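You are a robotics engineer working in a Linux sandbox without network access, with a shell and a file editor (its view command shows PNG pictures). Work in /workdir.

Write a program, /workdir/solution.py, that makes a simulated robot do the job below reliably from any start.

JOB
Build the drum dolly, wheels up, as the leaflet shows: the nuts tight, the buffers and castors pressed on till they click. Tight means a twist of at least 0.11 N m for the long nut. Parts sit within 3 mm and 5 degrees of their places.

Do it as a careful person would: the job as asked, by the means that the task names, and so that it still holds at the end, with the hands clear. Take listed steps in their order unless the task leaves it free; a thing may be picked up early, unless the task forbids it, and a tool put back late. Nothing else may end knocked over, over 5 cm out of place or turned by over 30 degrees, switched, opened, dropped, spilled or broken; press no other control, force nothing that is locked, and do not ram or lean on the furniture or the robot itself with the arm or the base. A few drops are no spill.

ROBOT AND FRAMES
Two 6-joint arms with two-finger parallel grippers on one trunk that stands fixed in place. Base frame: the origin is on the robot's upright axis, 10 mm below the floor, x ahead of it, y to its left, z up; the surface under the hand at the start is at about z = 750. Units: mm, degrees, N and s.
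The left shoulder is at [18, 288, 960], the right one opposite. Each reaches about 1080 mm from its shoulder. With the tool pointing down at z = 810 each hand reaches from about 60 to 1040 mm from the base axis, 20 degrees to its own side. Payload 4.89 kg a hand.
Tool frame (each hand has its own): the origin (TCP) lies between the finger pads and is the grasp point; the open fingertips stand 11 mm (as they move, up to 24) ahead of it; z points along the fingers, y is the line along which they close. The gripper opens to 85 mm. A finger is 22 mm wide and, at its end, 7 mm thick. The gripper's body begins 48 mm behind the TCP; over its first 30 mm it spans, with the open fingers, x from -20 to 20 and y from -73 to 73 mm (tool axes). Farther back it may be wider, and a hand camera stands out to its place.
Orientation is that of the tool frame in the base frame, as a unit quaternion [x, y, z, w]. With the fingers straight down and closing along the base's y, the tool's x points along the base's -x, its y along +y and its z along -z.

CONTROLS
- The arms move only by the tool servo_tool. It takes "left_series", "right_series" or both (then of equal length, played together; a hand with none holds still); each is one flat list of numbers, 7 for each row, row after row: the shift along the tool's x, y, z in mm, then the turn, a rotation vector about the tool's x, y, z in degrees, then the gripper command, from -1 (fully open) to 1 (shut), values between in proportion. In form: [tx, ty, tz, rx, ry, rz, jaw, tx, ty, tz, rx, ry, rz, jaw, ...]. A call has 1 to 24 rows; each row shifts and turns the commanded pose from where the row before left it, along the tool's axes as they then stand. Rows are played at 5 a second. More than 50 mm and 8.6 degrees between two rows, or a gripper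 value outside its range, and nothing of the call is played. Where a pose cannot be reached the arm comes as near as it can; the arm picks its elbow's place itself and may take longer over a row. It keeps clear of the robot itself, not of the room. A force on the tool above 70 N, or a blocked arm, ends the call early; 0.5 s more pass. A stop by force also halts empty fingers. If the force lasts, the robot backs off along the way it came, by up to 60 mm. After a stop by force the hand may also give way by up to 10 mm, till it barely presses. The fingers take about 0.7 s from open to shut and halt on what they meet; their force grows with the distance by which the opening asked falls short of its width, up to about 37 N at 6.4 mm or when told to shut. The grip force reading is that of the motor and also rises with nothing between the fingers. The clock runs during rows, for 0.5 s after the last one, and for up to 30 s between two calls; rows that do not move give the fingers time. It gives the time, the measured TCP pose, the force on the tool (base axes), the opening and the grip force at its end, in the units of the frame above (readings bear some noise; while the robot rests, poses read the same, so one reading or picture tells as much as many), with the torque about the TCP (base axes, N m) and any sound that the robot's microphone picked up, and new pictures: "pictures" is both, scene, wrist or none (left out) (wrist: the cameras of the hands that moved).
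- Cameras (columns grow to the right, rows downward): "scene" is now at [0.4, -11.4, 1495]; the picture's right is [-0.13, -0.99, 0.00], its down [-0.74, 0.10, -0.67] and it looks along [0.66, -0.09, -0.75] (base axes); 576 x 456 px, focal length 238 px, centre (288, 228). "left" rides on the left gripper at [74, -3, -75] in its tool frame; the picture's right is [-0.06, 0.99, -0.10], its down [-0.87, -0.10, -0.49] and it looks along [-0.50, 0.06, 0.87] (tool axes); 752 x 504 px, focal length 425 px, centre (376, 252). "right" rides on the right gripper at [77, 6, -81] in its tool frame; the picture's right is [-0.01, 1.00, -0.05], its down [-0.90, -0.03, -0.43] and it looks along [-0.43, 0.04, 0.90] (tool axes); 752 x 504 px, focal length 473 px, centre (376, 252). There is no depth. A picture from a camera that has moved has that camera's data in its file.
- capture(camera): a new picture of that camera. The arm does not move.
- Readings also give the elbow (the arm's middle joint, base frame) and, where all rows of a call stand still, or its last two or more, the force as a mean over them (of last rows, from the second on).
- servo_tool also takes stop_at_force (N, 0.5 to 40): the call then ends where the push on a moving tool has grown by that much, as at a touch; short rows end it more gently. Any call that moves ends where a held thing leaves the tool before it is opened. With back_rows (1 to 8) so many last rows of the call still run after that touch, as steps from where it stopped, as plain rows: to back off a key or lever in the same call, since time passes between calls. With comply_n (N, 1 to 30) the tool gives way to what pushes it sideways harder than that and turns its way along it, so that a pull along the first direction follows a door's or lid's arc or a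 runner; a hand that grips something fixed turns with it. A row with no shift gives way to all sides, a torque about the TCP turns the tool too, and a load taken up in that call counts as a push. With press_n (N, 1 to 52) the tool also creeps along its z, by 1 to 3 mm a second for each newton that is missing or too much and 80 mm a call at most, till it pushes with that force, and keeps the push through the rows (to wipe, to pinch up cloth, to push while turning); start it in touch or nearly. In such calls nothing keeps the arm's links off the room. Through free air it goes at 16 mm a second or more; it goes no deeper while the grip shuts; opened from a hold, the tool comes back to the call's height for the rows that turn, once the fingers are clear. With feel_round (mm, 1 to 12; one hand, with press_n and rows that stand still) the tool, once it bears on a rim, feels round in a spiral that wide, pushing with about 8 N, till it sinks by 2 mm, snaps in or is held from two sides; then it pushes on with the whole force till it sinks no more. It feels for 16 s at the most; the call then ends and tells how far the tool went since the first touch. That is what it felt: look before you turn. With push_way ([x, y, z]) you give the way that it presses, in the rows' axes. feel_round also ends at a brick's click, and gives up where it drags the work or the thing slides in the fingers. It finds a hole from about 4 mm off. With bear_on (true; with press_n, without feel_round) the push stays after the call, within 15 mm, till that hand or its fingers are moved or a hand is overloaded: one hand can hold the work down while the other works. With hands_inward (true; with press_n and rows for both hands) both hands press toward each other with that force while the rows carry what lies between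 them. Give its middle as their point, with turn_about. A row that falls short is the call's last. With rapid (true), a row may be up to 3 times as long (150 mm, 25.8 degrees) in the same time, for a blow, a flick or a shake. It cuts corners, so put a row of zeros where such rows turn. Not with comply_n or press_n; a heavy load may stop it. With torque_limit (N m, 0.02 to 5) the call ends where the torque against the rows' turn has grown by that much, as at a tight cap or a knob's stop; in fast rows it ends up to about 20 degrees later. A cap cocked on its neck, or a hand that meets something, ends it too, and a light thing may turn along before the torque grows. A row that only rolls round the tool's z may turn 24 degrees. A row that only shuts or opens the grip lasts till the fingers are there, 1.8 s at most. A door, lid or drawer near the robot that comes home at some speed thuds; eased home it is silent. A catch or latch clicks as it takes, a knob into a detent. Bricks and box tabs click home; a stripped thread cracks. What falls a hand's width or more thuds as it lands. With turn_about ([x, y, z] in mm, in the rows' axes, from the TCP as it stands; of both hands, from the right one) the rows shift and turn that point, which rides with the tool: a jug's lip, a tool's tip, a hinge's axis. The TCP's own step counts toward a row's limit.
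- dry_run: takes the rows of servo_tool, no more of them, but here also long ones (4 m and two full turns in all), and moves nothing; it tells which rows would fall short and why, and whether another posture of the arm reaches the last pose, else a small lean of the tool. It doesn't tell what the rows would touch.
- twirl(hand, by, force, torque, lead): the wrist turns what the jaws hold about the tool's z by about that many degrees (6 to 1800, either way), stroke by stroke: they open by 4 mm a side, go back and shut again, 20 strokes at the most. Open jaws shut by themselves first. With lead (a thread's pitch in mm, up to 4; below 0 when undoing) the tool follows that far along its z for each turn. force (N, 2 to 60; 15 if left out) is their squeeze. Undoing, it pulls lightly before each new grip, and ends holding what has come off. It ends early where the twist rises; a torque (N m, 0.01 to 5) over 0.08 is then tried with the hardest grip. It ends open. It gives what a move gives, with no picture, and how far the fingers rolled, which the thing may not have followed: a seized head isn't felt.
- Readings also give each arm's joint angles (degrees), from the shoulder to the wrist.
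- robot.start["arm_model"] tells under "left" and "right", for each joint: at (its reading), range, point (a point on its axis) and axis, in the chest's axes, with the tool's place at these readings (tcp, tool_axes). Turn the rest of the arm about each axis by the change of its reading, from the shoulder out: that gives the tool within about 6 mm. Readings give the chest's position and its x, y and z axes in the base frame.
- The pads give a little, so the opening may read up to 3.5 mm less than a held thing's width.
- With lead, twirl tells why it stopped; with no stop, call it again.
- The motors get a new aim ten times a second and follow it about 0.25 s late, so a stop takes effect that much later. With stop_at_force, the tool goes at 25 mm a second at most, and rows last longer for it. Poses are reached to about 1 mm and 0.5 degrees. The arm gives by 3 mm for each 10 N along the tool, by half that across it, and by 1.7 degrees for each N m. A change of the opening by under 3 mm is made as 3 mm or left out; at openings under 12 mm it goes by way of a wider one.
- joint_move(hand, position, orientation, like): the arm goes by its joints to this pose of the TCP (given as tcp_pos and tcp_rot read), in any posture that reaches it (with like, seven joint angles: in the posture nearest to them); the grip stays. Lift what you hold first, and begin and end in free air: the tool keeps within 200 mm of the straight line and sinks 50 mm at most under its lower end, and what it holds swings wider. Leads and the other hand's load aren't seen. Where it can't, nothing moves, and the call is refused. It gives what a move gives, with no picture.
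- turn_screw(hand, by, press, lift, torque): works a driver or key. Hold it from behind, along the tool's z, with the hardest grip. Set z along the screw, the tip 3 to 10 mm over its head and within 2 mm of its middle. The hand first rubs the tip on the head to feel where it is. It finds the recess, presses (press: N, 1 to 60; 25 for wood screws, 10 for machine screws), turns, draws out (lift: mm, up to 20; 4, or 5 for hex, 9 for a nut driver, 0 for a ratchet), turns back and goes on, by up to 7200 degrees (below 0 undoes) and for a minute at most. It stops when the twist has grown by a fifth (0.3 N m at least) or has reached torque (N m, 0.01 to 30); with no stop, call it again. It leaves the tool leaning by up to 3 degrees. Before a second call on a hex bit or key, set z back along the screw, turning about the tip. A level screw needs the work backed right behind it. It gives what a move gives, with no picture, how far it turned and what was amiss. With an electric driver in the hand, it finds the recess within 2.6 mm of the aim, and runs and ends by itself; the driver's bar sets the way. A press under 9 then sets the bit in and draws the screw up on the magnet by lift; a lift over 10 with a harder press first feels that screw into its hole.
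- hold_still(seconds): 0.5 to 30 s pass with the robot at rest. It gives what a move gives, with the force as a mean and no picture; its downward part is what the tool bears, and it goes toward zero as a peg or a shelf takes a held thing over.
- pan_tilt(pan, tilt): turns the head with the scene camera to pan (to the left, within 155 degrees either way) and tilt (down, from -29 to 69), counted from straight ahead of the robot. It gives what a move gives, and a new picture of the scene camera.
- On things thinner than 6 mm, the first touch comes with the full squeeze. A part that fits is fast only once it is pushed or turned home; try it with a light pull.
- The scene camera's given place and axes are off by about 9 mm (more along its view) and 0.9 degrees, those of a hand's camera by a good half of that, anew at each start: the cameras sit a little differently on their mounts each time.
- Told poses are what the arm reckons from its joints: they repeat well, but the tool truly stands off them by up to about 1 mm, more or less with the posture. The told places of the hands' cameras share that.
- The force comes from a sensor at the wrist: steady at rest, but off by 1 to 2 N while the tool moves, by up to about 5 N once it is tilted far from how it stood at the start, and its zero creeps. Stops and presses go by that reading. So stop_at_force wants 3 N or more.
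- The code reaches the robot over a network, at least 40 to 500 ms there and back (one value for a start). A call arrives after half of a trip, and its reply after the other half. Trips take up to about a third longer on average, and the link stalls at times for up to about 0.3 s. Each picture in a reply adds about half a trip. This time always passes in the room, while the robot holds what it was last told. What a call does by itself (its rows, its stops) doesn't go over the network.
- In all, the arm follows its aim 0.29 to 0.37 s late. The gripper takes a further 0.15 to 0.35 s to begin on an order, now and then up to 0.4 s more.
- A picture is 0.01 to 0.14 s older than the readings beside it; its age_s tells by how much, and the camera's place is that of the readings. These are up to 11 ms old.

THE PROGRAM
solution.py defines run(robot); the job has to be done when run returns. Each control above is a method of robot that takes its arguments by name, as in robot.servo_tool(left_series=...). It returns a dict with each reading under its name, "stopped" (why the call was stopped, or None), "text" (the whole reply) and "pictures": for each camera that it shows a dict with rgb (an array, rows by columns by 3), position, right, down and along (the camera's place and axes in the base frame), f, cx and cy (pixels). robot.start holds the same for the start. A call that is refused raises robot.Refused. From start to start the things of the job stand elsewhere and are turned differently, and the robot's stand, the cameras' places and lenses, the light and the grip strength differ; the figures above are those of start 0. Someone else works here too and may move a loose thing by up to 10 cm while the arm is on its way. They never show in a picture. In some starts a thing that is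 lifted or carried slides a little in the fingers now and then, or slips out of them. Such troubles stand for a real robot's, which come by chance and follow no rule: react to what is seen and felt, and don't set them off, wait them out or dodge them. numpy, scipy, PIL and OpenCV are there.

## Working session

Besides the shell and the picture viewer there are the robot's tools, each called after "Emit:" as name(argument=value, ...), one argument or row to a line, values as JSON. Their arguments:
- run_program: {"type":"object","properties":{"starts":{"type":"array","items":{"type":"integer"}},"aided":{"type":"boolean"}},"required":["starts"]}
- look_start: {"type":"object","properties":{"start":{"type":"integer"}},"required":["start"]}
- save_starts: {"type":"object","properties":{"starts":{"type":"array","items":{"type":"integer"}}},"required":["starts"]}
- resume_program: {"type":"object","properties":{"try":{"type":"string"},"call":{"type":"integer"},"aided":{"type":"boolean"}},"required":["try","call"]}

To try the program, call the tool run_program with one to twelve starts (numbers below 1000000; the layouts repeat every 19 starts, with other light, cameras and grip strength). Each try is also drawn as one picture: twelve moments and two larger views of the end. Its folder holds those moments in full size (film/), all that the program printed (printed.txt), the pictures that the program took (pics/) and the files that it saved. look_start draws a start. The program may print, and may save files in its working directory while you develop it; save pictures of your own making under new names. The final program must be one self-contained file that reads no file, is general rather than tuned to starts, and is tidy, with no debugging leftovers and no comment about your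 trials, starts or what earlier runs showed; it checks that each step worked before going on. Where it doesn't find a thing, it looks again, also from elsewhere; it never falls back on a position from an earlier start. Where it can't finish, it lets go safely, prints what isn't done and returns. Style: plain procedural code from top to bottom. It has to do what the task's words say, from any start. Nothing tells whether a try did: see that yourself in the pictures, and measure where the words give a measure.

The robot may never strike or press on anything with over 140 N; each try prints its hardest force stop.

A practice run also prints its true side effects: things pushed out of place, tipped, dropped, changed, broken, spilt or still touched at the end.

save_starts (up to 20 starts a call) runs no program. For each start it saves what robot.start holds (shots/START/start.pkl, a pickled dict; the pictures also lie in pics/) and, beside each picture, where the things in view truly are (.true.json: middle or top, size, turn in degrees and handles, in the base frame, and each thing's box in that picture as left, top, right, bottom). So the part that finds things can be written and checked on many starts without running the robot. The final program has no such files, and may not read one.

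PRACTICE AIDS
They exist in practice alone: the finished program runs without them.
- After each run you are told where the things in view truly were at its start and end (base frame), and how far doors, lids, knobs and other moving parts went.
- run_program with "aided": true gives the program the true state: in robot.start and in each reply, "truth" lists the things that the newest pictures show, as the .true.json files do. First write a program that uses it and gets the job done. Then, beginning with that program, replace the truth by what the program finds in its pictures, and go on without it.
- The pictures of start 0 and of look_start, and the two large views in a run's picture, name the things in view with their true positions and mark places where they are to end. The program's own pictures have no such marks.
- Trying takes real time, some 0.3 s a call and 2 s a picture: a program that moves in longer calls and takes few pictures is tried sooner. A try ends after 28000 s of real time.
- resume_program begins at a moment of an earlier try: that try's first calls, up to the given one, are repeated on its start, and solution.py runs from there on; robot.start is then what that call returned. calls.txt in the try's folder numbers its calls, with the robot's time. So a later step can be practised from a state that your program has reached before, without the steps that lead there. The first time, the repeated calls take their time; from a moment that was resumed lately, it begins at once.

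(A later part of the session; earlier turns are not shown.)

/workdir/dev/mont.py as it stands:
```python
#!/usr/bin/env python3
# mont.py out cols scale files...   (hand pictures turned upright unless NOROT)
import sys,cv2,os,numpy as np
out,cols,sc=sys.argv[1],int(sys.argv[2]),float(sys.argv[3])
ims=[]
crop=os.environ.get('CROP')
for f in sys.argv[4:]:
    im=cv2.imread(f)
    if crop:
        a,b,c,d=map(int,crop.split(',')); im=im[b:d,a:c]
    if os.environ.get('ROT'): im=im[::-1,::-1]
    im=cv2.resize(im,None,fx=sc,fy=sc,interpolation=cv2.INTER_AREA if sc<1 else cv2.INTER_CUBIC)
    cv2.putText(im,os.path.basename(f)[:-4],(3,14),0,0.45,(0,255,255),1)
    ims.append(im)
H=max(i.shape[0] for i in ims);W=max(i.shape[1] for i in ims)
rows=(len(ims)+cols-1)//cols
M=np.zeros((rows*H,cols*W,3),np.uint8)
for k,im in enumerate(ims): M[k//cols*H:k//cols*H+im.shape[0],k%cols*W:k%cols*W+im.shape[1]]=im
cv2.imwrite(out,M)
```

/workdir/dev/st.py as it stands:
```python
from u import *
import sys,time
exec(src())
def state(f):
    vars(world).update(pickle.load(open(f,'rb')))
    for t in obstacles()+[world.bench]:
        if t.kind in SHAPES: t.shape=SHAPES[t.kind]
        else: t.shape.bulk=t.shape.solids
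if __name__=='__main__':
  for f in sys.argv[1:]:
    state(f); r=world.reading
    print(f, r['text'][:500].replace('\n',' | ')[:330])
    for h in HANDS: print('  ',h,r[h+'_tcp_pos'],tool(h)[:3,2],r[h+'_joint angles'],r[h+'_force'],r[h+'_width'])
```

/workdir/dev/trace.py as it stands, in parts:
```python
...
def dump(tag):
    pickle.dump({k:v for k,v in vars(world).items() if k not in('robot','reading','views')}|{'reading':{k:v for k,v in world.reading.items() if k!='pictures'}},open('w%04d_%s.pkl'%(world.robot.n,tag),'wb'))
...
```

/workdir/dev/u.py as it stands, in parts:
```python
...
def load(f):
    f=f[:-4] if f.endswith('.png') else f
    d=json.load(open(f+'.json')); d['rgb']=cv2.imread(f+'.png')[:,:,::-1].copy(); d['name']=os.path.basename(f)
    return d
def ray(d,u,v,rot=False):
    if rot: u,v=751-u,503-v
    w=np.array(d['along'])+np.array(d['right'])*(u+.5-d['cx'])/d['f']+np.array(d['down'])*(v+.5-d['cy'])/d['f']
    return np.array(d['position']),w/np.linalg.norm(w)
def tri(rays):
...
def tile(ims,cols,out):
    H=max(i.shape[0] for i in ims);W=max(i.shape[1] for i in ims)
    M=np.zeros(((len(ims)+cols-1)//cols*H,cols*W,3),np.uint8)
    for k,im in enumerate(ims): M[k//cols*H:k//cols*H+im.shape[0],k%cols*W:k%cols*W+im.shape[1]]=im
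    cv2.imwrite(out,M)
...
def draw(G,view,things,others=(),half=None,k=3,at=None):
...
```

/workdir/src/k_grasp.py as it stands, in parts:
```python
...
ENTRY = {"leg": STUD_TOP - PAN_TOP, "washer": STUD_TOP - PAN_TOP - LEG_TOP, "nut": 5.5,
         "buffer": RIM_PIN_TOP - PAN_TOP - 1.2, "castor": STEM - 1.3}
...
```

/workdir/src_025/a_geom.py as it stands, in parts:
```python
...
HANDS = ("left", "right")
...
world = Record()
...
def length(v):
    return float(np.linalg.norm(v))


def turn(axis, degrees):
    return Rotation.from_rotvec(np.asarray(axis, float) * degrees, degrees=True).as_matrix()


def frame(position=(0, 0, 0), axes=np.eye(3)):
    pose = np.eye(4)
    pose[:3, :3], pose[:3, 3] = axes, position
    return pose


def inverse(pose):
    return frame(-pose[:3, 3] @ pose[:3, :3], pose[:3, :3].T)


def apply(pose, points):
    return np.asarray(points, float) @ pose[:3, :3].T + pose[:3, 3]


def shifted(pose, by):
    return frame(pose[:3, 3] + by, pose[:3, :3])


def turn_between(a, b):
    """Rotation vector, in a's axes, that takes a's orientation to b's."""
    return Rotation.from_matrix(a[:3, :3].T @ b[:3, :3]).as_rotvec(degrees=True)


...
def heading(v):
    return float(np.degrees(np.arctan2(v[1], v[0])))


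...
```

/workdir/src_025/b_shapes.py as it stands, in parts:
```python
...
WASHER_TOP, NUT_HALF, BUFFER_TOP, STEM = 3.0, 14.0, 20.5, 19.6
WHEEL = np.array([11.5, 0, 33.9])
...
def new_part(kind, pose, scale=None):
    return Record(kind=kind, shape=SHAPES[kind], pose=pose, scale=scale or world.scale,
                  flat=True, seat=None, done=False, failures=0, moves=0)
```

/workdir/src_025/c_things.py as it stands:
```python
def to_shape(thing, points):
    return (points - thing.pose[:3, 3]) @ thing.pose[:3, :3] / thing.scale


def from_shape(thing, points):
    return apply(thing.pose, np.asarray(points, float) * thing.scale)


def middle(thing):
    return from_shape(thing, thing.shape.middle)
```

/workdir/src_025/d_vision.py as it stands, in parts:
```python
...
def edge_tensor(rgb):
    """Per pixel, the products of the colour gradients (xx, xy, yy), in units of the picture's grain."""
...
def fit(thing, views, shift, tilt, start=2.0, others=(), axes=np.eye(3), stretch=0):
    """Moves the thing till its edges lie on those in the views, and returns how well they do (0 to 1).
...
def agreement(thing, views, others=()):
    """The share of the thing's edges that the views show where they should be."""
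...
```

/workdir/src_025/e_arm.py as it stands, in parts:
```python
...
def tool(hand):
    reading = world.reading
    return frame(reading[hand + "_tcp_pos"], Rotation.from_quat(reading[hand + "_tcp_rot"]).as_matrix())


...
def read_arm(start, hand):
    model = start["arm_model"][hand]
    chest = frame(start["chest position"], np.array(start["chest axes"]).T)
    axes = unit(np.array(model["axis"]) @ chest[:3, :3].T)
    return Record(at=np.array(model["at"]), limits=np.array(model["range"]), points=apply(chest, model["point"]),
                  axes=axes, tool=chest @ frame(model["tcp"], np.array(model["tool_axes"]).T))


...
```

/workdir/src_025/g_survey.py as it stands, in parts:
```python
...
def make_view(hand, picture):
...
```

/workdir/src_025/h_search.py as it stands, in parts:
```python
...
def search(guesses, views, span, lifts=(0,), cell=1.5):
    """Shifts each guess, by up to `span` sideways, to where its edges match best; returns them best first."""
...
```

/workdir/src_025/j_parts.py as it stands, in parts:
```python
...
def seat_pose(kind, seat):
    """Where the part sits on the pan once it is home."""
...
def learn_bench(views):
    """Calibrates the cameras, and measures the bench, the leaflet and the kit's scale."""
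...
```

View /workdir/v/end025s.png

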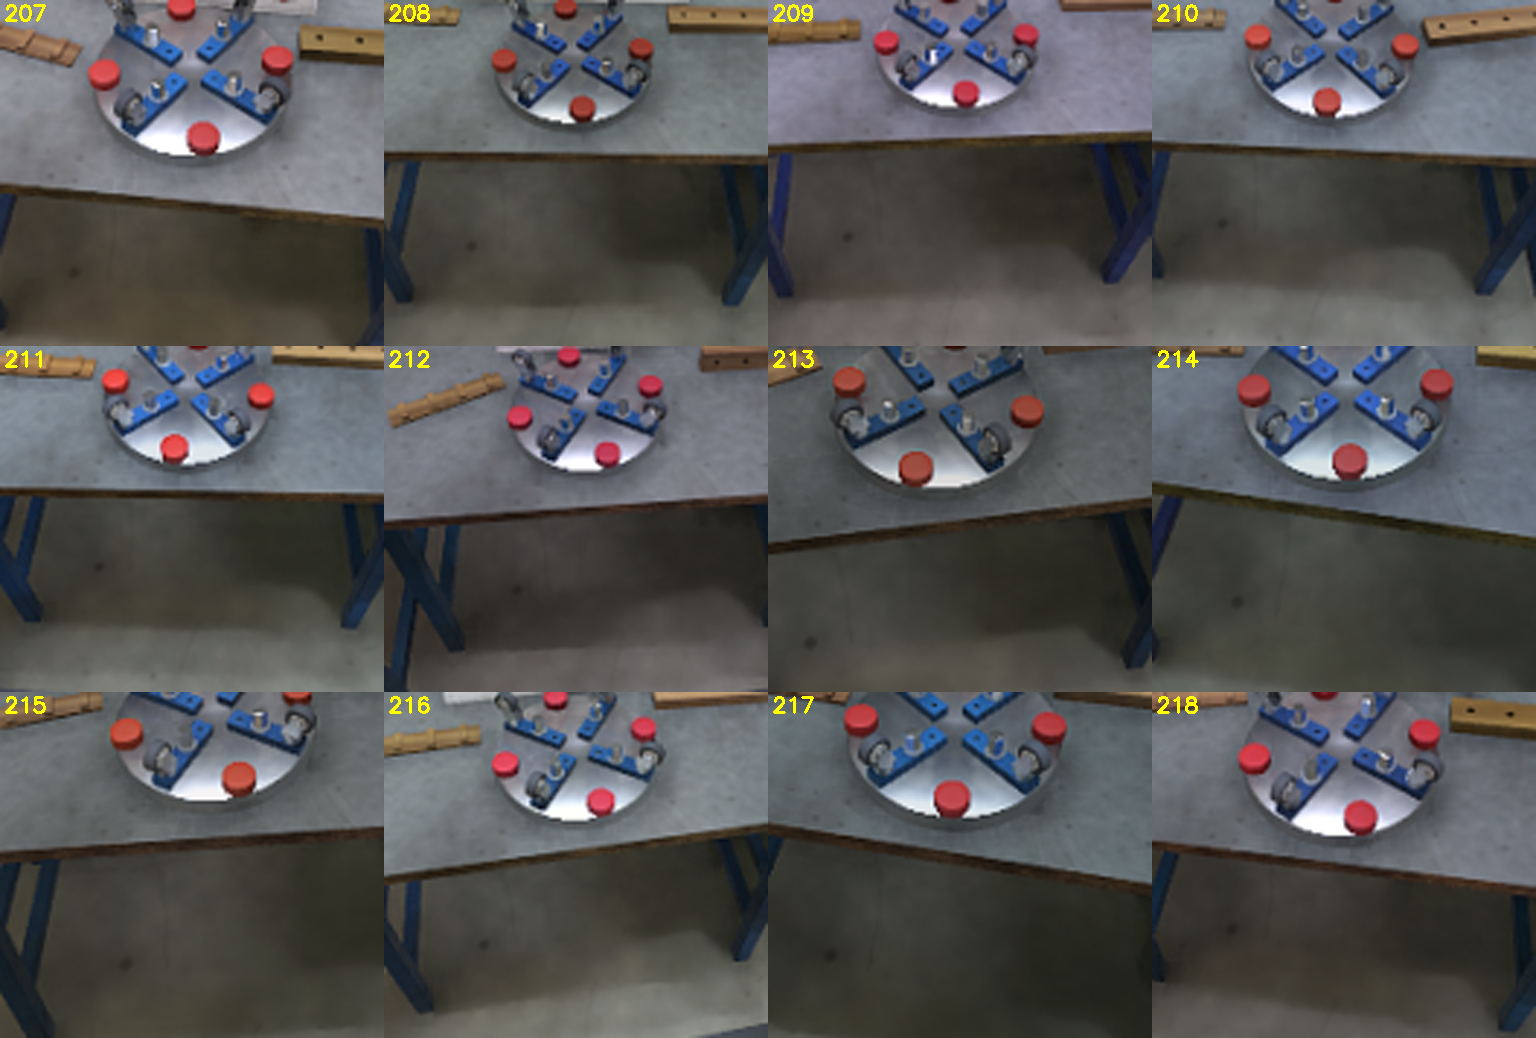

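```bash
cd /workdir && python - <<'EOF'
L=[l.split() for l in open('runs/025_start217/calls.txt') if l[0].isdigit()]
s=''.join({'servo_tool':'.','capture':'C','twirl':'T'}[l[3]] for l in L)
for k in range(600,len(s),100): print(k+1,s[k:k+100])
EOF
ls -v runs/025_start217/pics/*.png | xargs -n1 basename | awk -F_ '$1>730 && $1<900' | tr '\n' ' '
```

```text
601 .C..C.C..C......C......C.C..C......C.C..C.C..C......C......C.C...C.....C.C.C.C..C......C........C.C.
701 .C......C.C..C.C..C......C.....C...C.C.......CC.CC.CC.CC.CC.CC.CC.CC.CC..C..C..C...C..C.C..C..C.C.C.
801 .C.C.C.C..C......C.....C...C.C...C......C.C..C.C.C.C..C......C...C...C.C...C.....C.C..C.C..C......C.
901 ...C...C.C..C......C.C.C.C..C.........C.C..C......C....C...C.C..C......C.C..C......C.C.....
731_left.png 733_left.png 735_left.png 738_left.png 745_left.png 754_left.png 756_left.png 759_left.png 766_left.png 768_left.png 772_right.png 774_right.png 777_right.png 784_right.png 790_right.png 794_right.png 796_right.png 804_left.png 805_right.png 807_left.png 808_right.png 810_left.png 811_right.png 813_left.png 814_right.png 816_left.png 817_right.png 819_left.png 820_right.png 822_left.png 823_right.png 825_left.png 826_right.png 829_left.png 830_right.png 833_right.png 836_left.png 839_right.png 843_left.png 846_left.png 848_left.png 851_right.png 854_left.png 856_left.png 858_left.png 861_right.png 863_right.png 866_right.png 868_right.png 871_right.png 878_right.png 884_right.png 888_right.png 890_right.png 894_left.png 
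```

```bash
cd /workdir/dev && python - <<'EOF'
from u import *
pan={207:(635,61,769),208:(675,-33,777),209:(682,-109,779),210:(637,-21,769),211:(642,72,773),212:(651,-48,770),213:(651,-50,770),214:(645,94,774),215:(721,-34,773),216:(642,-108,780),217:(712,13,772),218:(632,60,763)}
ims=[]
for s,c in pan.items():
    f=sorted(glob.glob(f'../runs/025_start{s}/film/*.png'))[-1]; im=cv2.imread(f)
    d=json.load(open(glob.glob(f'../runs/025_start{s}/pics/*scene.json')[0]))
    P=np.array(c)+[0,0,30]-d['position']; z=P@d['along']; k=im.shape[0]/(2*d['cy'])
    u,v=int(k*(P@d['right']/z*d['f'])+im.shape[1]/2),int(k*(P@d['down']/z*d['f'])+im.shape[0]/2)
    im=cv2.resize(im[v-48:v+32,u-45:u+45],(384,341),interpolation=cv2.INTER_CUBIC)
    cv2.putText(im,str(s),(4,20),0,0.7,(0,255,255),2); ims.append(im)
tile(ims,4,'../v/end025s.png')
EOF
cd ../runs/025_start217/pics && ROT=1 python ../../../dev/mont.py /workdir/v/s217.png 3 0.68 784_right.png 790_right.png 794_right.png 796_right.png 868_right.png 884_right.png
```

```text
(no output)
```

View /workdir/v/end025s.png

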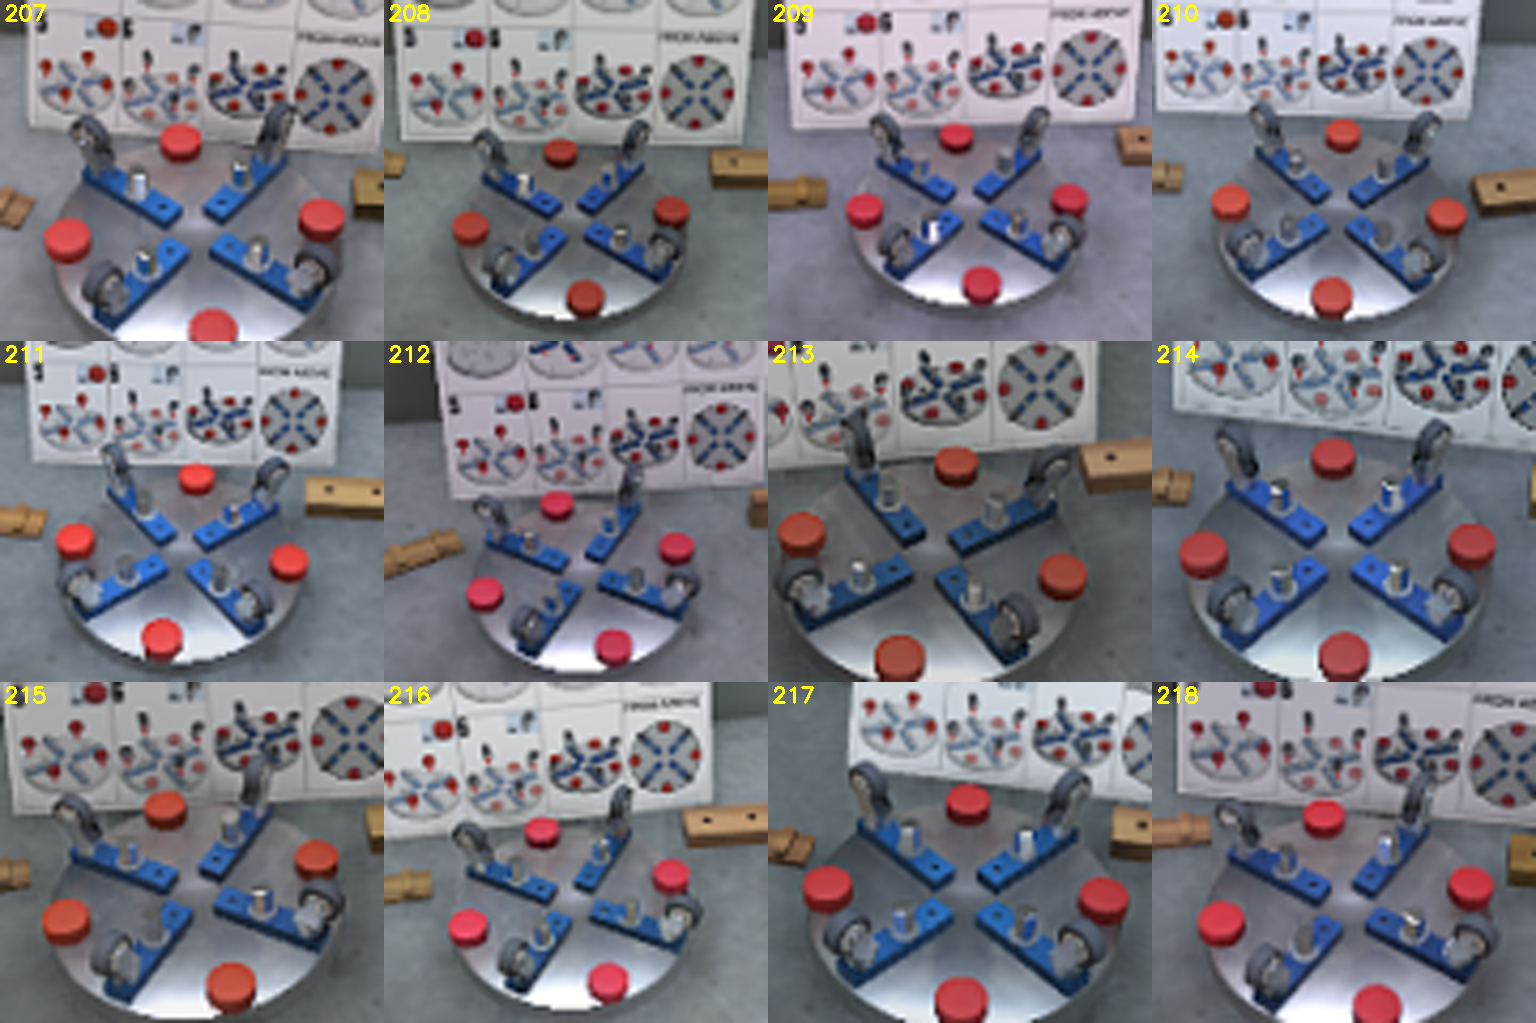

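View /workdir/v/s217.png

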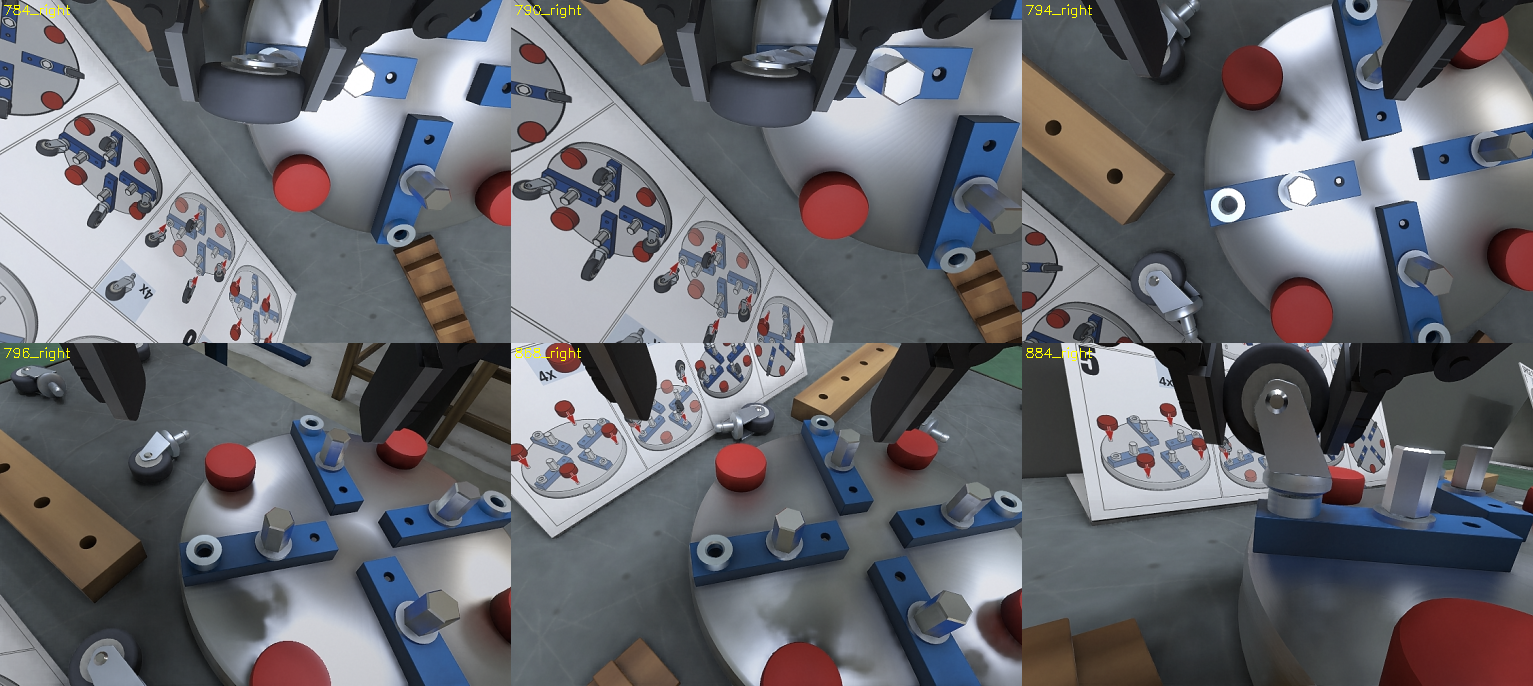

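```bash
cd /workdir/runs/025_start217/pics && cat 777_right.json 784_right.json 790_right.json; sed -n 720,745p ../calls.txt; CROP=250,300,520,490 ROT=1 python ../../../dev/mont.py /workdir/v/s217.png 2 2.8 784_right.png 790_right.png
```

```text
{"position": [543.7, -258.8, 810.3], "right": [-0.6374, 0.7509, -0.1732], "down": [0.2013, 0.3792, 0.9031], "along": [0.7438, 0.5408, -0.3928], "f": 443.3, "cx": 376.0, "cy": 252.0, "age_s": 0.027}{"position": [797.1, -105.1, 995.5], "right": [0.7737, -0.6335, -0.0097], "down": [-0.5698, -0.689, -0.4479], "along": [0.2771, 0.3522, -0.894], "f": 443.3, "cx": 376.0, "cy": 252.0, "age_s": 0.025}{"position": [795.5, -102.8, 954.7], "right": [0.7233, -0.6906, 0.0027], "down": [-0.6156, -0.6465, -0.4508], "along": [0.313, 0.3243, -0.8926], "f": 443.3, "cx": 376.0, "cy": 252.0, "age_s": 0.03}720 2156.2 s servo_tool
721 2158.4 s servo_tool
722 2160.9 s servo_tool
723 2162.6 s servo_tool
724 2168.8 s servo_tool
725 2173.2 s servo_tool
726 2173.5 s capture
727 2175.9 s servo_tool
728 2180.5 s servo_tool
729 2182.8 s servo_tool
730 2199.8 s servo_tool
731 2201.8 s servo_tool
732 2202.1 s capture
733 2204.7 s servo_tool
734 2206.2 s servo_tool
735 2208.7 s servo_tool
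736 2208.9 s capture
737 2212.8 s servo_tool
738 2213.1 s capture
739 2215.2 s servo_tool
740 2220.9 s servo_tool
741 2223.2 s servo_tool
742 2224.4 s servo_tool
743 2225.6 s servo_tool
744 2226.9 s servo_tool
745 2229.9 s servo_tool
```

View /workdir/v/s217.png

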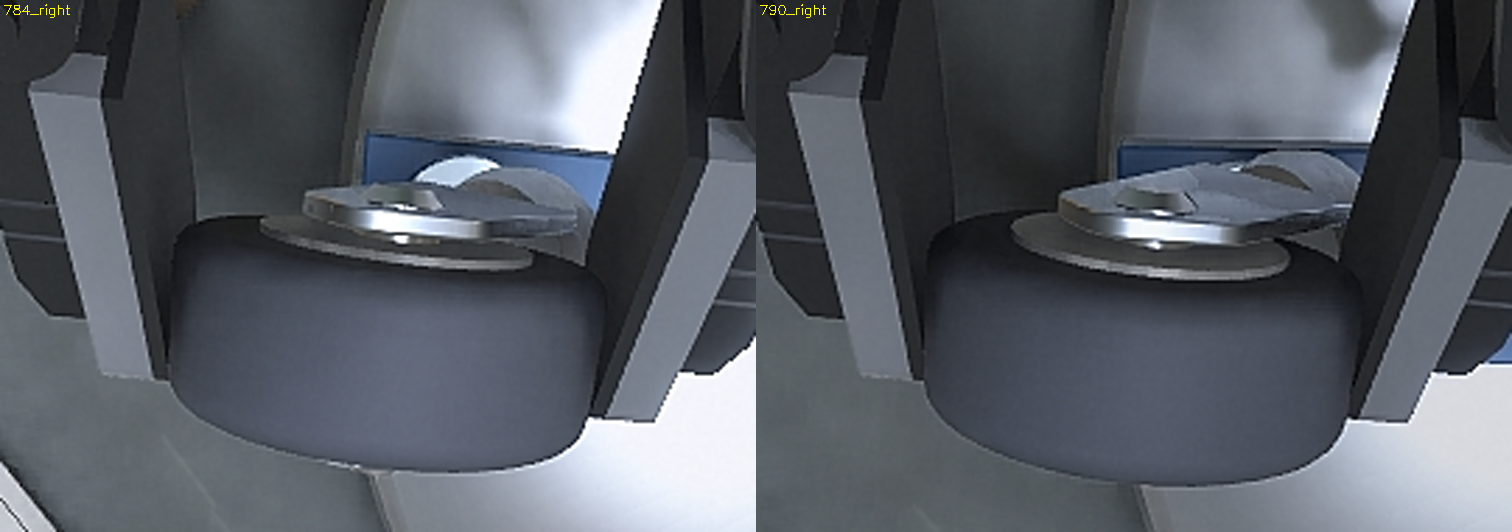

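Emit:
save_starts(
  starts=[217],
)

```text
shots/217: start.pkl, pics/000_scene.true.json, pics/000_right.true.json, pics/000_left.true.json
```

```bash
cd /workdir/dev && export OMP_NUM_THREADS=1 OPENBLAS_NUM_THREADS=1 && cat ml5.py; cat > c217.py <<'EOF'
from st import *
D='../runs/025_start217/pics/'
st=pickle.load(open('../shots/217/start.pkl','rb'))
world.reading=dict(st); world.mounts=dict.fromkeys(HANDS,np.eye(4)); world.arms={h:read_arm(st,h) for h in HANDS}
cam={h:inverse(tool(h))@make_view(h,st['pictures'][h]).told for h in HANDS}
def V(name,width=85):
    d=load(D+name); h=name.split('_')[1]
    t=frame(d['position'],Rotation.from_matrix(np.array([d['right'],d['down'],d['along']]).T).as_matrix())@inverse(cam[h])
    world.reading[h+'_tcp_pos']=t[:3,3]; world.reading[h+'_tcp_rot']=Rotation.from_matrix(t[:3,:3]).as_quat(); world.reading[h+'_width']=width
    v=make_view(h,d); v.tool=t; return v
names=sorted([os.path.basename(f)[:-4] for f in glob.glob(D+'*.png')],key=lambda n:int(n.split('_')[0]))[3:21]
views=[V(n) for n in names]
learn_bench(views); print(world.scale,world.table,middle(world.pan))
vs=[V('784_right',41.5),V('790_right',41.5),V('777_right',55),V('772_right'),V('774_right')]
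for v in vs: v.tensor=None
pickle.dump((vs,world.scale,world.table,world.pan.pose),open('../data/c217.pkl','wb'))
EOF
python c217.py
```

```text
from st import *
for f in sys.argv[1:]:
    state('../runs/'+f+'_load.pkl'); v=world.dv; h=v.hand; l=world.loads[h]; p=l.part; v.tensor=edge_tensor(v.rgb); p0=held_pose(h); t0=time.time()
    try: measure_load(h,v); print(f,'tilt %.1f'%angle(p.pose[:3,2],Z),'tip',apply(p.pose,-STEM*Z)-apply(p0,-STEM*Z),'score %.2f'%agreement(p,[v]),'%.1fs'%(time.time()-t0))
    except Trouble as e: print(f,e)
1.0431074555446602 740.7286507226804 [712.31  11.95 772.02]
```

```bash
cd /workdir/dev && export OMP_NUM_THREADS=1 OPENBLAS_NUM_THREADS=1 && cat > c217b.py <<'EOF'
from st import *
vs,world.scale,world.table,pp=pickle.load(open('../data/c217.pkl','rb'))
for v in vs: v.tensor=edge_tensor(v.rgb)
world.pan=new_part('pan',pp); world.parts=[]
for seat in range(4):
    l=new_part('leg',seat_pose('leg',seat)); l.seat=seat; l.done=True; world.parts.append(l)
seat=min(range(4),key=lambda s:length(seat_pose('castor',s)[:2,3]-[800,-75]))
home=seat_pose('castor',seat); print('home',home[:3,3],heading(home[:,0]))
goal=shifted(home,(1.3+ENTRY['castor']*world.scale+22)*Z)
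g=inverse(vs[0].tool)@goal; print('wheel in tool',apply(g,WHEEL*world.scale),'\n',g[:3,:3], 'tool z',vs[0].tool[:3,2],'tool y',vs[0].tool[:3,1])
ims=[]
for v in vs[:2]:
    base=v.tool@g; res=[]
    for a,b,c in product(range(-30,31,5),range(-15,16,5),(-6,0,6)):
        w=WHEEL*world.scale
        p=new_part('castor',base@frame(w,turn(Z,c)@turn(X,b)@turn(Y,a))@frame(-w))
        p.score=fit(p,[v],0.5,2,start=1.5); res.append(p)
    res.sort(key=lambda p:-p.score)
    for p in res[:6]: print('%.2f'%p.score,turn_between(base,p.pose),'tip-home',to_shape(Record(pose=home,scale=1),from_shape(p,-STEM*Z)),'wheel shift',from_shape(p,WHEEL)-apply(base,WHEEL*world.scale))
    print('nominal',agreement(new_part('castor',base),[v]))
    ims+=[draw(globals(),v,[new_part('castor',base)],half=120,k=3)[::-1,::-1],draw(globals(),v,[res[0]],half=120,k=3)[::-1,::-1]]
tile(ims,2,'../v/s217b.png')
EOF
python c217b.py
```

```text
home [801.76 -75.6  794.97] -44.3846324658804
wheel in tool [ 3.03 -0.73 18.94] 
 [[ 0.    0.67  0.75]
 [ 1.   -0.   -0.  ]
 [-0.    0.75 -0.67]] tool z [ 0.52  0.53 -0.67] tool y [ 0.71 -0.7  -0.  ]
0.67 [ 1.87 -3.15 -1.92] tip-home [ 3.85  2.22 20.72] wheel shift [ 0.56 -0.48 -0.69]
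0.66 [ 1.85  6.37 -1.51] tip-home [-5.5   2.17 22.99] wheel shift [ 0.42 -0.41 -0.66]
0.65 [ 1.71 -7.98 -1.92] tip-home [ 8.54  1.97 20.19] wheel shift [ 0.47 -0.44 -0.66]
0.65 [ 1.53  1.67 -1.48] tip-home [-0.98  1.77 21.66] wheel shift [ 0.41 -0.47 -0.68]
0.65 [ 3.53  1.12 -0.94] tip-home [-0.7   4.04 21.53] wheel shift [ 0.54  0.04 -0.77]
0.64 [ 1.54 -8.03 -1.62] tip-home [ 8.53  1.71 20.21] wheel shift [ 0.39 -0.44 -0.63]
nominal 0.4700985017734754
0.63 [-3.46 13.92  0.26] tip-home [-11.49  -0.24 -14.42] wheel shift [ 0.16 -0.51  0.08]
0.63 [-2.28 10.22 -0.6 ] tip-home [ -7.85   1.04 -15.9 ] wheel shift [ 0.43 -0.5   0.13]
0.63 [-4.1  10.41 -1.01] tip-home [ -8.2   -0.73 -16.13] wheel shift [ 0.27 -0.61 -0.27]
0.63 [-4.15 10.51 -1.41] tip-home [ -8.29  -0.66 -16.15] wheel shift [ 0.28 -0.64 -0.32]
0.62 [-2.84 -2.96 -1.29] tip-home [  4.66  -0.42 -19.49] wheel shift [ 0.43 -0.45 -0.09]
0.62 [-3.43 10.13  0.13] tip-home [ -7.97  -0.4  -16.07] wheel shift [ 0.25 -0.52 -0.07]
nominal 0.4564101191410683
```

View /workdir/v/s217b.png

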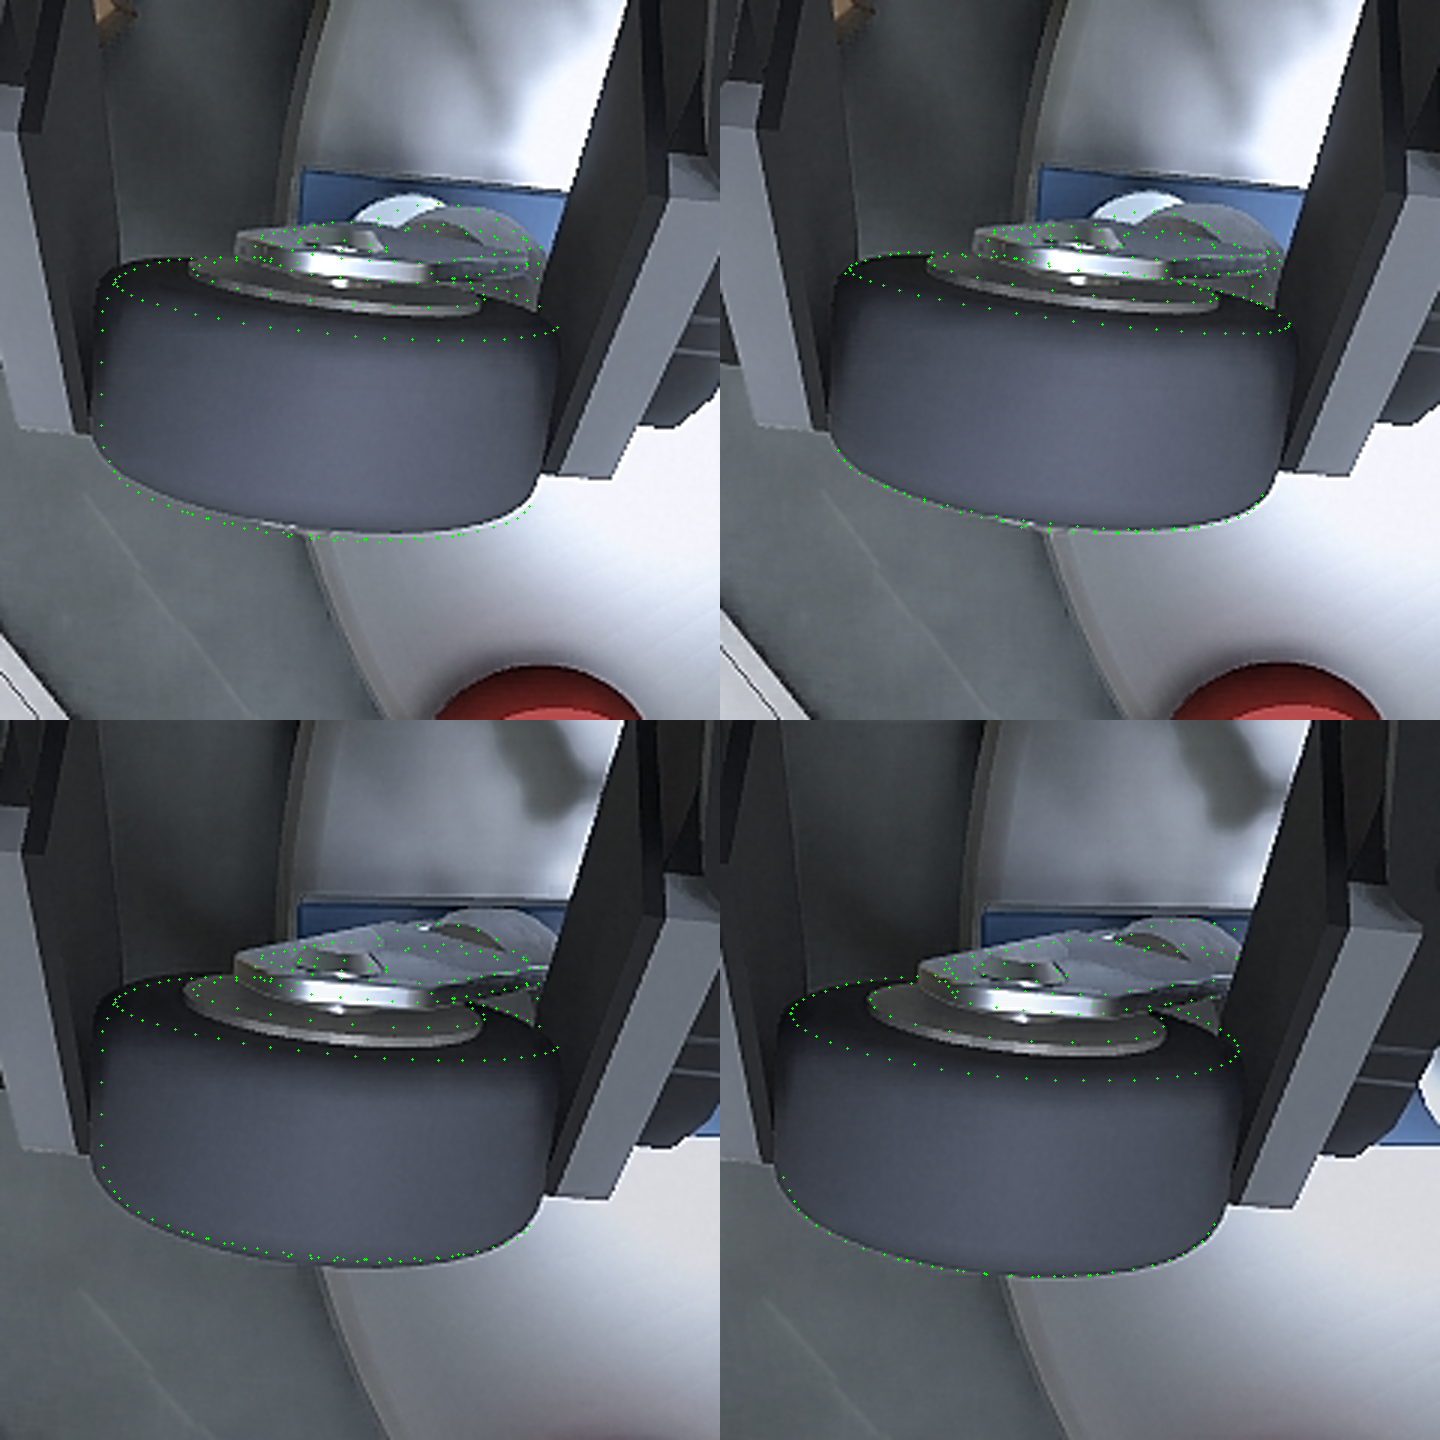

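```bash
cd /workdir && python - <<'EOF'
import glob,re,collections
n=collections.Counter()
for f in sorted(glob.glob('runs/01[89]_*/printed.txt')+glob.glob('runs/02[0-3]_*/printed.txt')):
    L=open(f).read().splitlines(); k=0
    while k<len(L):
        if ' settle ' in L[k]:
            j=k-1
            while ' load ' not in L[j]: j-=1
            kind=re.search(r'by\s+(\w+)',L[j]).group(1) if 'by ' in L[j] else '?'
            z0=float(re.search(r'settle \[(.*?)\]',L[k]).group(1).split()[2]); e=k+1; seq=[]
            while e<len(L) and (' push ' in L[e] or L[e].startswith('   ')):
                if ' push ' in L[e]:
                    m=re.search(r'\} \[(.*?)\] F\[(.*?)\]',L[e]); seq.append('%s%.1f'%('R' if 'feel_round' in L[e] else '',z0-float(m.group(1).split()[2])))
                e+=1
            out=next((l for l in L[e:] if ' seated ' in l or 'TROUBLE' in l or ' settle ' in l),'')
            n[kind]+=1
            if kind=='castor' and (len(seq)>2 or 'seated' not in out): print(f.split('/')[1],L[k].split()[0],' '.join(seq),'|',' '.join(out.split()[2:12])[:60])
        k+=1
print(n)
EOF
```

```text
021_start12 #635 14.8 21.6 21.7 | seated 0.47 [ 0.5 -0.2 0.9] castor [624. 5.6 818.
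021_start12 #739 17.4 20.2 20.2 | seated 0.55 [0.4 1. 0.6] castor [685.3 181.3 817.7] yaw
021_start12 #790 10.2 17.3 18.6 19.0 | seated 0.50 [-0.3 0.2 1.4] castor [786. -52.8 818.4] yaw
021_start16 #824 21.0 22.1 22.0 | seated 0.49 [ 0.4 -0.3 0.9] castor [624. 49.8 812.7]
021_start16 #931 15.1 21.3 21.5 | seated 0.52 [0.2 0.5 1. ] castor [ 639.1 -135.9
021_start16 #982 2.7 2.7 2.4 2.5 21.3 21.4 | seated 0.52 [-0.4 -0.7 1.3] castor [ 825.6 -113.9 813.2]
021_start19 #691 11.0 18.0 18.8 | seated 0.54 [0. 0.3 1.5] castor [ 597.9 -201. 817.9]
021_start19 #744 2.6 2.4 2.6 2.4 5.1 5.6 R20.1 20.2 | seated 0.49 [-0.9 -0.3 1.1] castor [ 776.4 -191.7 817.7]
021_start20 #621 2.7 2.6 2.5 2.4 2.5 2.5 18.5 18.5 R21.6 21.6 | seated 0.54 [ 0.6 -0.3 0.9] castor [552.6 70.9 808.6]
021_start20 #816 17.4 21.4 21.4 | seated 0.49 [0.5 0.5 0.7] castor [ 545.6 -109.4 808.4]
021_start22 #829 11.6 19.7 20.5 | seated 0.53 [ 0.7 -0.1 0.8] castor [ 581.6 -151.9
021_start22 #866 16.8 20.3 20.3 | seated 0.52 [-0.2 0. 1.4] castor [547.2 21.4 809.3] yaw
021_start23 #804 15.2 20.5 20.6 | seated 0.57 [ 0.8 -0.7 0.2] castor [ 540.1 -112.
021_start24 #548 15.1 19.9 19.9 | seated 0.53 [ 1. 0.3 -0. ] castor [719.5 195.4
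021_start24 #674 18.0 19.7 19.7 | seated 0.49 [ 0.9 -0.6 0.9] castor [747.6 31.4 813.
021_start25 #596 19.0 22.5 22.6 | seated 0.53 [ 0.1 -0.4 -0.1] castor [800.8 74.9 814.8]
021_start25 #672 15.1 21.3 21.9 | seated 0.55 [ 0.6 -0.1 -0.3] castor [ 642.5 -144.8
021_start25 #721 3.4 4.0 3.6 3.5 20.0 20.0 | seated 0.50 [ 0.2 -0.8 -1. ] castor [ 830.9
021_start26 #710 15.8 21.3 21.5 | seated 0.54 [0.1 1.1 1.5] castor [ 749.5 -185.1 821.2]
021_start28 #711 11.5 19.5 23.4 23.5 | seated 0.56 [0.1 1. 1. ] castor [570.1 -61.2 806.2]
021_start28 #1009 18.4 23.3 23.4 | seated 0.50 [0.7 0.1 0.8] castor [508.7 122.2 806. ]
021_start31 #829 16.7 21.1 21.2 | seated 0.55 [-1.1 -1.3 0.3] castor [621.5 3.1 818.2] yaw
021_start31 #878 5.5 8.7 15.9 21.5 22.0 | seated 0.56 [ 0.2 -0.4 1.2] castor [784.1 -55.3 819.1]
021_start31 #943 20.0 22.5 22.5 | seated 0.51 [-0.1 -0.1 0.5] castor [859.5 115.2 818.4] yaw
021_start32 #547 11.4 19.0 20.1 20.2 | seated 0.50 [-0.1 -0.7 -0.3] castor [771.7 162.7 804.8] yaw
021_start32 #694 11.3 17.5 20.2 20.2 | seated 0.56 [-0.9 -0.4 0.9] castor [798.9 -4.5 805.7] yaw
022_start102 #596 11.3 19.2 22.0 21.9 | seated 0.53 [ 0.8 -0.2 0.8] castor [537. -30.2 820.1]
022_start102 #639 19.1 20.5 20.5 | seated 0.53 [ 0.9 -0.1 0.7] castor [719.4 -2. 820.
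022_start103 #723 1.1 1.0 1.3 1.4 1.4 1.1 0.7 0.9 1.2 1.8 2.0 2.0 1.2 1.2 1.2 1.3 | settle [625.8 -94.9 859.2] F[ 1.4 -3.2 -2.9] w41.6 off
022_start103 #758 1.2 1.4 1.3 1.6 1.4 1.2 1.5 1.3 1.4 1.8 2.3 1.6 1.9 1.7 10.6 10.7 R19.8 19.9 | !!! TROUBLE a castor does not sit where it should
022_start103 #895 20.1 21.7 21.8 | seated 0.45 [ 0.2 -0.7 0.4] castor [807.5 -82.1 812.5]
022_start103 #936 5.5 7.0 14.0 18.7 21.5 21.5 | seated 0.52 [ 1.4 0.3 -0.3] castor [806.9 107.7 812.1]
022_start103 #982 19.3 20.4 20.5 | seated 0.46 [-1. 1.5 -1.1] castor [614.7 107.6 812.1] yaw
022_start105 #686 12.6 20.7 21.1 | seated 0.55 [0.2 0. 0.7] castor [500.9 -27.8 817. ]
022_start106 #622 18.3 21.8 21.5 | seated 0.51 [0.2 0.9 0.5] castor [ 603. -101.5 814.7]
022_start106 #676 16.0 23.7 23.8 | seated 0.49 [0.8 0.1 0.4] castor [575. 89.9 814.5] yaw
022_start107 #595 7.3 7.2 R22.6 22.7 | seated 0.47 [ 0. -0.3 0.7] castor [622.2 3.5 817.8]
022_start107 #761 16.9 21.9 21.9 | seated 0.49 [-0.1 -1. 1. ] castor [784.2 -56.1 818.2]
022_start108 #748 8.2 13.3 16.6 19.2 19.4 | seated 0.56 [ 0.3 -0.5 0.4] castor [624.1 -39.6 804.9]
022_start109 #938 4.6 9.8 18.2 20.4 20.3 | seated 0.54 [-0.2 0.7 0.8] castor [796.1 15.4 805.2] yaw
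022_start109 #1045 8.6 17.0 21.3 21.3 | seated 0.57 [-0.8 -0.8 1.2] castor [ 819. -147.7 805.5]
022_start110 #628 15.9 20.9 20.9 | seated 0.51 [-1. -1.9 -0.7] castor [518.3 -82.6 811.6] yaw
022_start110 #680 14.7 20.8 21.0 | seated 0.48 [-0.3 0.3 1.1] castor [ 704.7 -128.7 812.7]
023_start38 #2346 12.9 19.9 20.7 | seated 0.47 [ 0.8 -0.4 -0. ] castor [ 599.
023_start40 #1999 6.2 10.9 14.6 18.1 20.2 21.1 21.1 | seated 0.50 [-0.4 -1.6 -0.9] castor [538.1 -13.4 812.9] yaw
023_start40 #2044 16.8 21.8 21.9 | seated 0.55 [ 0.7 -0.3 0.5] castor [554.6 173.7 813.4]
023_start40 #2083 16.7 21.1 21.1 | seated 0.48 [-0.5 -0.5 0.6] castor [728.4 -21.1 813.5] yaw
023_start44 #1671 2.7 1.6 1.4 4.3 11.0 17.9 19.8 19.9 | seated 0.50 [-0. 0.7 1.2] castor [ 830.7 -113. 815.4]
023_start56 #2397 -0.1 0.5 1.9 0.2 -0.7 1.6 -1.0 1.1 1.0 1.1 0.8 1.4 2.0 1.4 0.7 1.4 | settle [588. 59.1 857.3] F[ 0.3 -3.2 6.3] w38.4 off
023_start56 #2432 0.0 0.8 0.3 1.0 1.4 1.3 -0.4 1.3 0.7 0.9 1.5 1.0 1.7 -0.1 0.5 0.1 | !!! TROUBLE a castor does not go on last fit
Counter({'leg': 130, 'washer': 127, 'nut': 127, 'buffer': 125, 'castor': 123, '0': 113, '?': 95, '1': 58, '2': 20, '9': 14, '10': 12, '8': 9, '4': 7, '3': 6, '5': 5, '7': 4, '11': 4, '402': 4, '6': 3, '354': 3, '271': 3, '410': 3, '341': 3, '362': 3, '377': 3, '328': 3, '277': 3, '333': 3, '490': 3, '401': 3, '232': 3, '397': 2, '363': 2, '359': 2, '258': 2, '396': 2, '459': 2, '474': 2, '295': 2, '264': 2, '221': 2, '274': 2, '461': 2, '255': 2, '291': 2, '211': 2, '303': 2, '496': 2, '216': 2, '371': 2, '321': 2, '330': 2, '256': 2, '312': 2, '399': 2, '376': 2, '454': 2, '463': 2, '433': 2, '337': 2, '349': 2, '285': 2, '495': 2, '187': 1, '464': 1, '266': 1, '224': 1, '406': 1, '457': 1, '383': 1, '512': 1, '451': 1, '322': 1, '325': 1, '343': 1, '408':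 1, '292': 1, '273': 1, '217': 1, '468': 1, '265': 1, '204': 1, '358': 1, '334': 1, '504': 1, '414': 1, '235': 1, '368': 1, '311': 1, '418': 1, '304': 1, '313': 1, '545': 1, '366': 1, '180': 1, '286': 1, '380': 1, '272': 1, '158': 1, '447': 1, '439': 1, '534': 1, '308': 1, '582': 1, '220': 1, '249': 1, '181': 1, '378': 1, '357': 1, '290': 1, '487': 1, '540': 1, '501': 1, '455': 1, '413': 1, '283': 1, '332': 1, '345': 1, '171': 1, '342': 1, '445': 1, '535': 1, '248': 1, '314': 1, '379': 1, '390': 1, '431': 1, '140': 1, '302': 1, '161': 1, '244': 1, '289': 1, '346': 1, '415': 1, '269': 1, '450': 1, '420': 1, '369': 1, '155': 1, '458': 1, '296': 1, '388': 1, '519': 1, '133': 1, '364': 1, '421': 1, '182': 1, '276': 1, '350': 1, '267': 1, '288': 1, '497': 1, '403': 1, '356': 1, '417': 1, '434': 1, '318': 1, '489': 1, '483': 1, '192': 1, '348': 1, '234': 1, '254': 1, '375': 1, '165': 1, '419': 1, '607': 1, '527': 1, '528': 1, '551': 1, '319': 1, '494': 1, '385': 1, '299': 1, '207': 1, '174': 1, '338': 1, '335': 1, '223': 1, '205': 1, '391': 1, '294': 1, '469': 1, '197': 1, '361': 1, '440': 1, '146': 1, '566': 1})
```

```bash
cd /workdir && md5sum solution.py && cat src/*.py | md5sum && cp solution.py data/solution_025.py && for r in 021_start19 021_start20 022_start107 022_start103; do echo == $r; grep -B3 -A1 "feel_round" runs/$r/printed.txt | cut -c1-230 | tail -6; done; grep -c feel_round runs/02[0-4]_*/printed.txt | grep -v ":0"
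```

```text
247eab4c0a2ea6ef274975c43360675a  solution.py
247eab4c0a2ea6ef274975c43360675a  -
== 021_start19
#753 t2461 push 7 3.2s {} [ 782.5 -175.8  856.7] F[-0.7 -4.2  5.2] w38.7
#754 t2465 push 7 2.9s {} [ 782.6 -176.1  856.2] F[-0.9 -3.8  5.6] w38.7
      [755 servo_tool t=2468.3] {'stopped': 'stopped in row 14 (right hand): it sank and bears again, or is held from two sides; the commanded pose is now ', 'the right tool went since the first touch': [0.6, -1.2, -14.6]}
#755 t2468 push 7 2.8s {'feel_round': 2} [ 783.4 -177.1  841.7] F[ 0.  -1.3  2.5] w38.7
#756 t2470 push 7 1.2s {} [ 783.4 -177.1  841.6] F[ 0.2 -1.8  6.5] w38.7
== 021_start20
#634 t1824 push 7 3.4s {} [551.9  69.9 848.1] F[-0.3 -1.3  5.6] w22.7
#635 t1826 push 7 1.4s {} [551.9  69.9 848.1] F[-0.5 -0.9  5.5] w22.7
      [636 servo_tool t=1842.7] {'the right tool went since the first touch': [-0.1, 0.9, -3.2]}
#636 t1843 push 7 1.4s {'feel_round': 2} [551.9  70.7 845. ] F[-4.7  3.   7.3] w22.7
#637 t1845 push 7 1.2s {} [551.8  70.5 845. ] F[-3.5  2.7  6.2] w22.7
== 022_start107
#596 t1723 push 7 3.6s {} [624.5 -10.2 857. ] F[-2.   0.4  5.6] w40.7
#597 t1727 push 7 2.7s {} [624.6 -10.3 857.1] F[-3.  -1.7  8.2] w40.7
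      [598 servo_tool t=1730.3] {'stopped': 'stopped in row 14 (right hand): it sank and bears again, or is held from two sides; the commanded pose is now ', 'the right tool went since the first touch': [-1.7, 0.2, -15.2]}
#598 t1730 push 7 2.7s {'feel_round': 2} [622.8 -10.2 841.7] F[ 0.9 -1.2  3. ] w40.7
#599 t1732 push 7 1.2s {} [622.9 -10.3 841.6] F[ 1.7 -0.5  5.1] w40.7
== 022_start103
#787 t2354 push 7 3.5s {} [624.8 -98.8 848.6] F[-0.4 -3.1  6.3] w41.2
#788 t2357 push 7 2.3s {} [624.9 -98.8 848.5] F[-0.5 -2.7  6. ] w41.2
      [789 servo_tool t=2363.6] {'stopped': 'stopped in row 12 (right hand): it sank and bears again, or is held from two sides; the commanded pose is now ', 'the right tool went since the first touch': [0.5, -0.4, -9.2]}
#789 t2364 push 7 2.3s {'feel_round': 2} [625.4 -99.1 839.4] F[ 1.9 -2.3 -2. ] w41.2
#790 t2366 push 7 1.2s {} [625.5 -99.4 839.3] F[-0.8 -2.7  6.8] w41.2
runs/020_start10/printed.txt:1
runs/020_start11/printed.txt:1
runs/020_start12/printed.txt:7
runs/020_start14/printed.txt:2
runs/020_start16/printed.txt:2
runs/020_start17/printed.txt:1
runs/020_start18/printed.txt:2
runs/020_start2/printed.txt:7
runs/020_start6/printed.txt:2
runs/021_start19/printed.txt:1
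runs/021_start20/printed.txt:1
runs/021_start22/printed.txt:1
runs/021_start23/printed.txt:1
runs/022_start101/printed.txt:4
runs/022_start103/printed.txt:1
runs/022_start104/printed.txt:1
runs/022_start107/printed.txt:1
runs/022_start110/printed.txt:2
runs/023_start40/printed.txt:4
```

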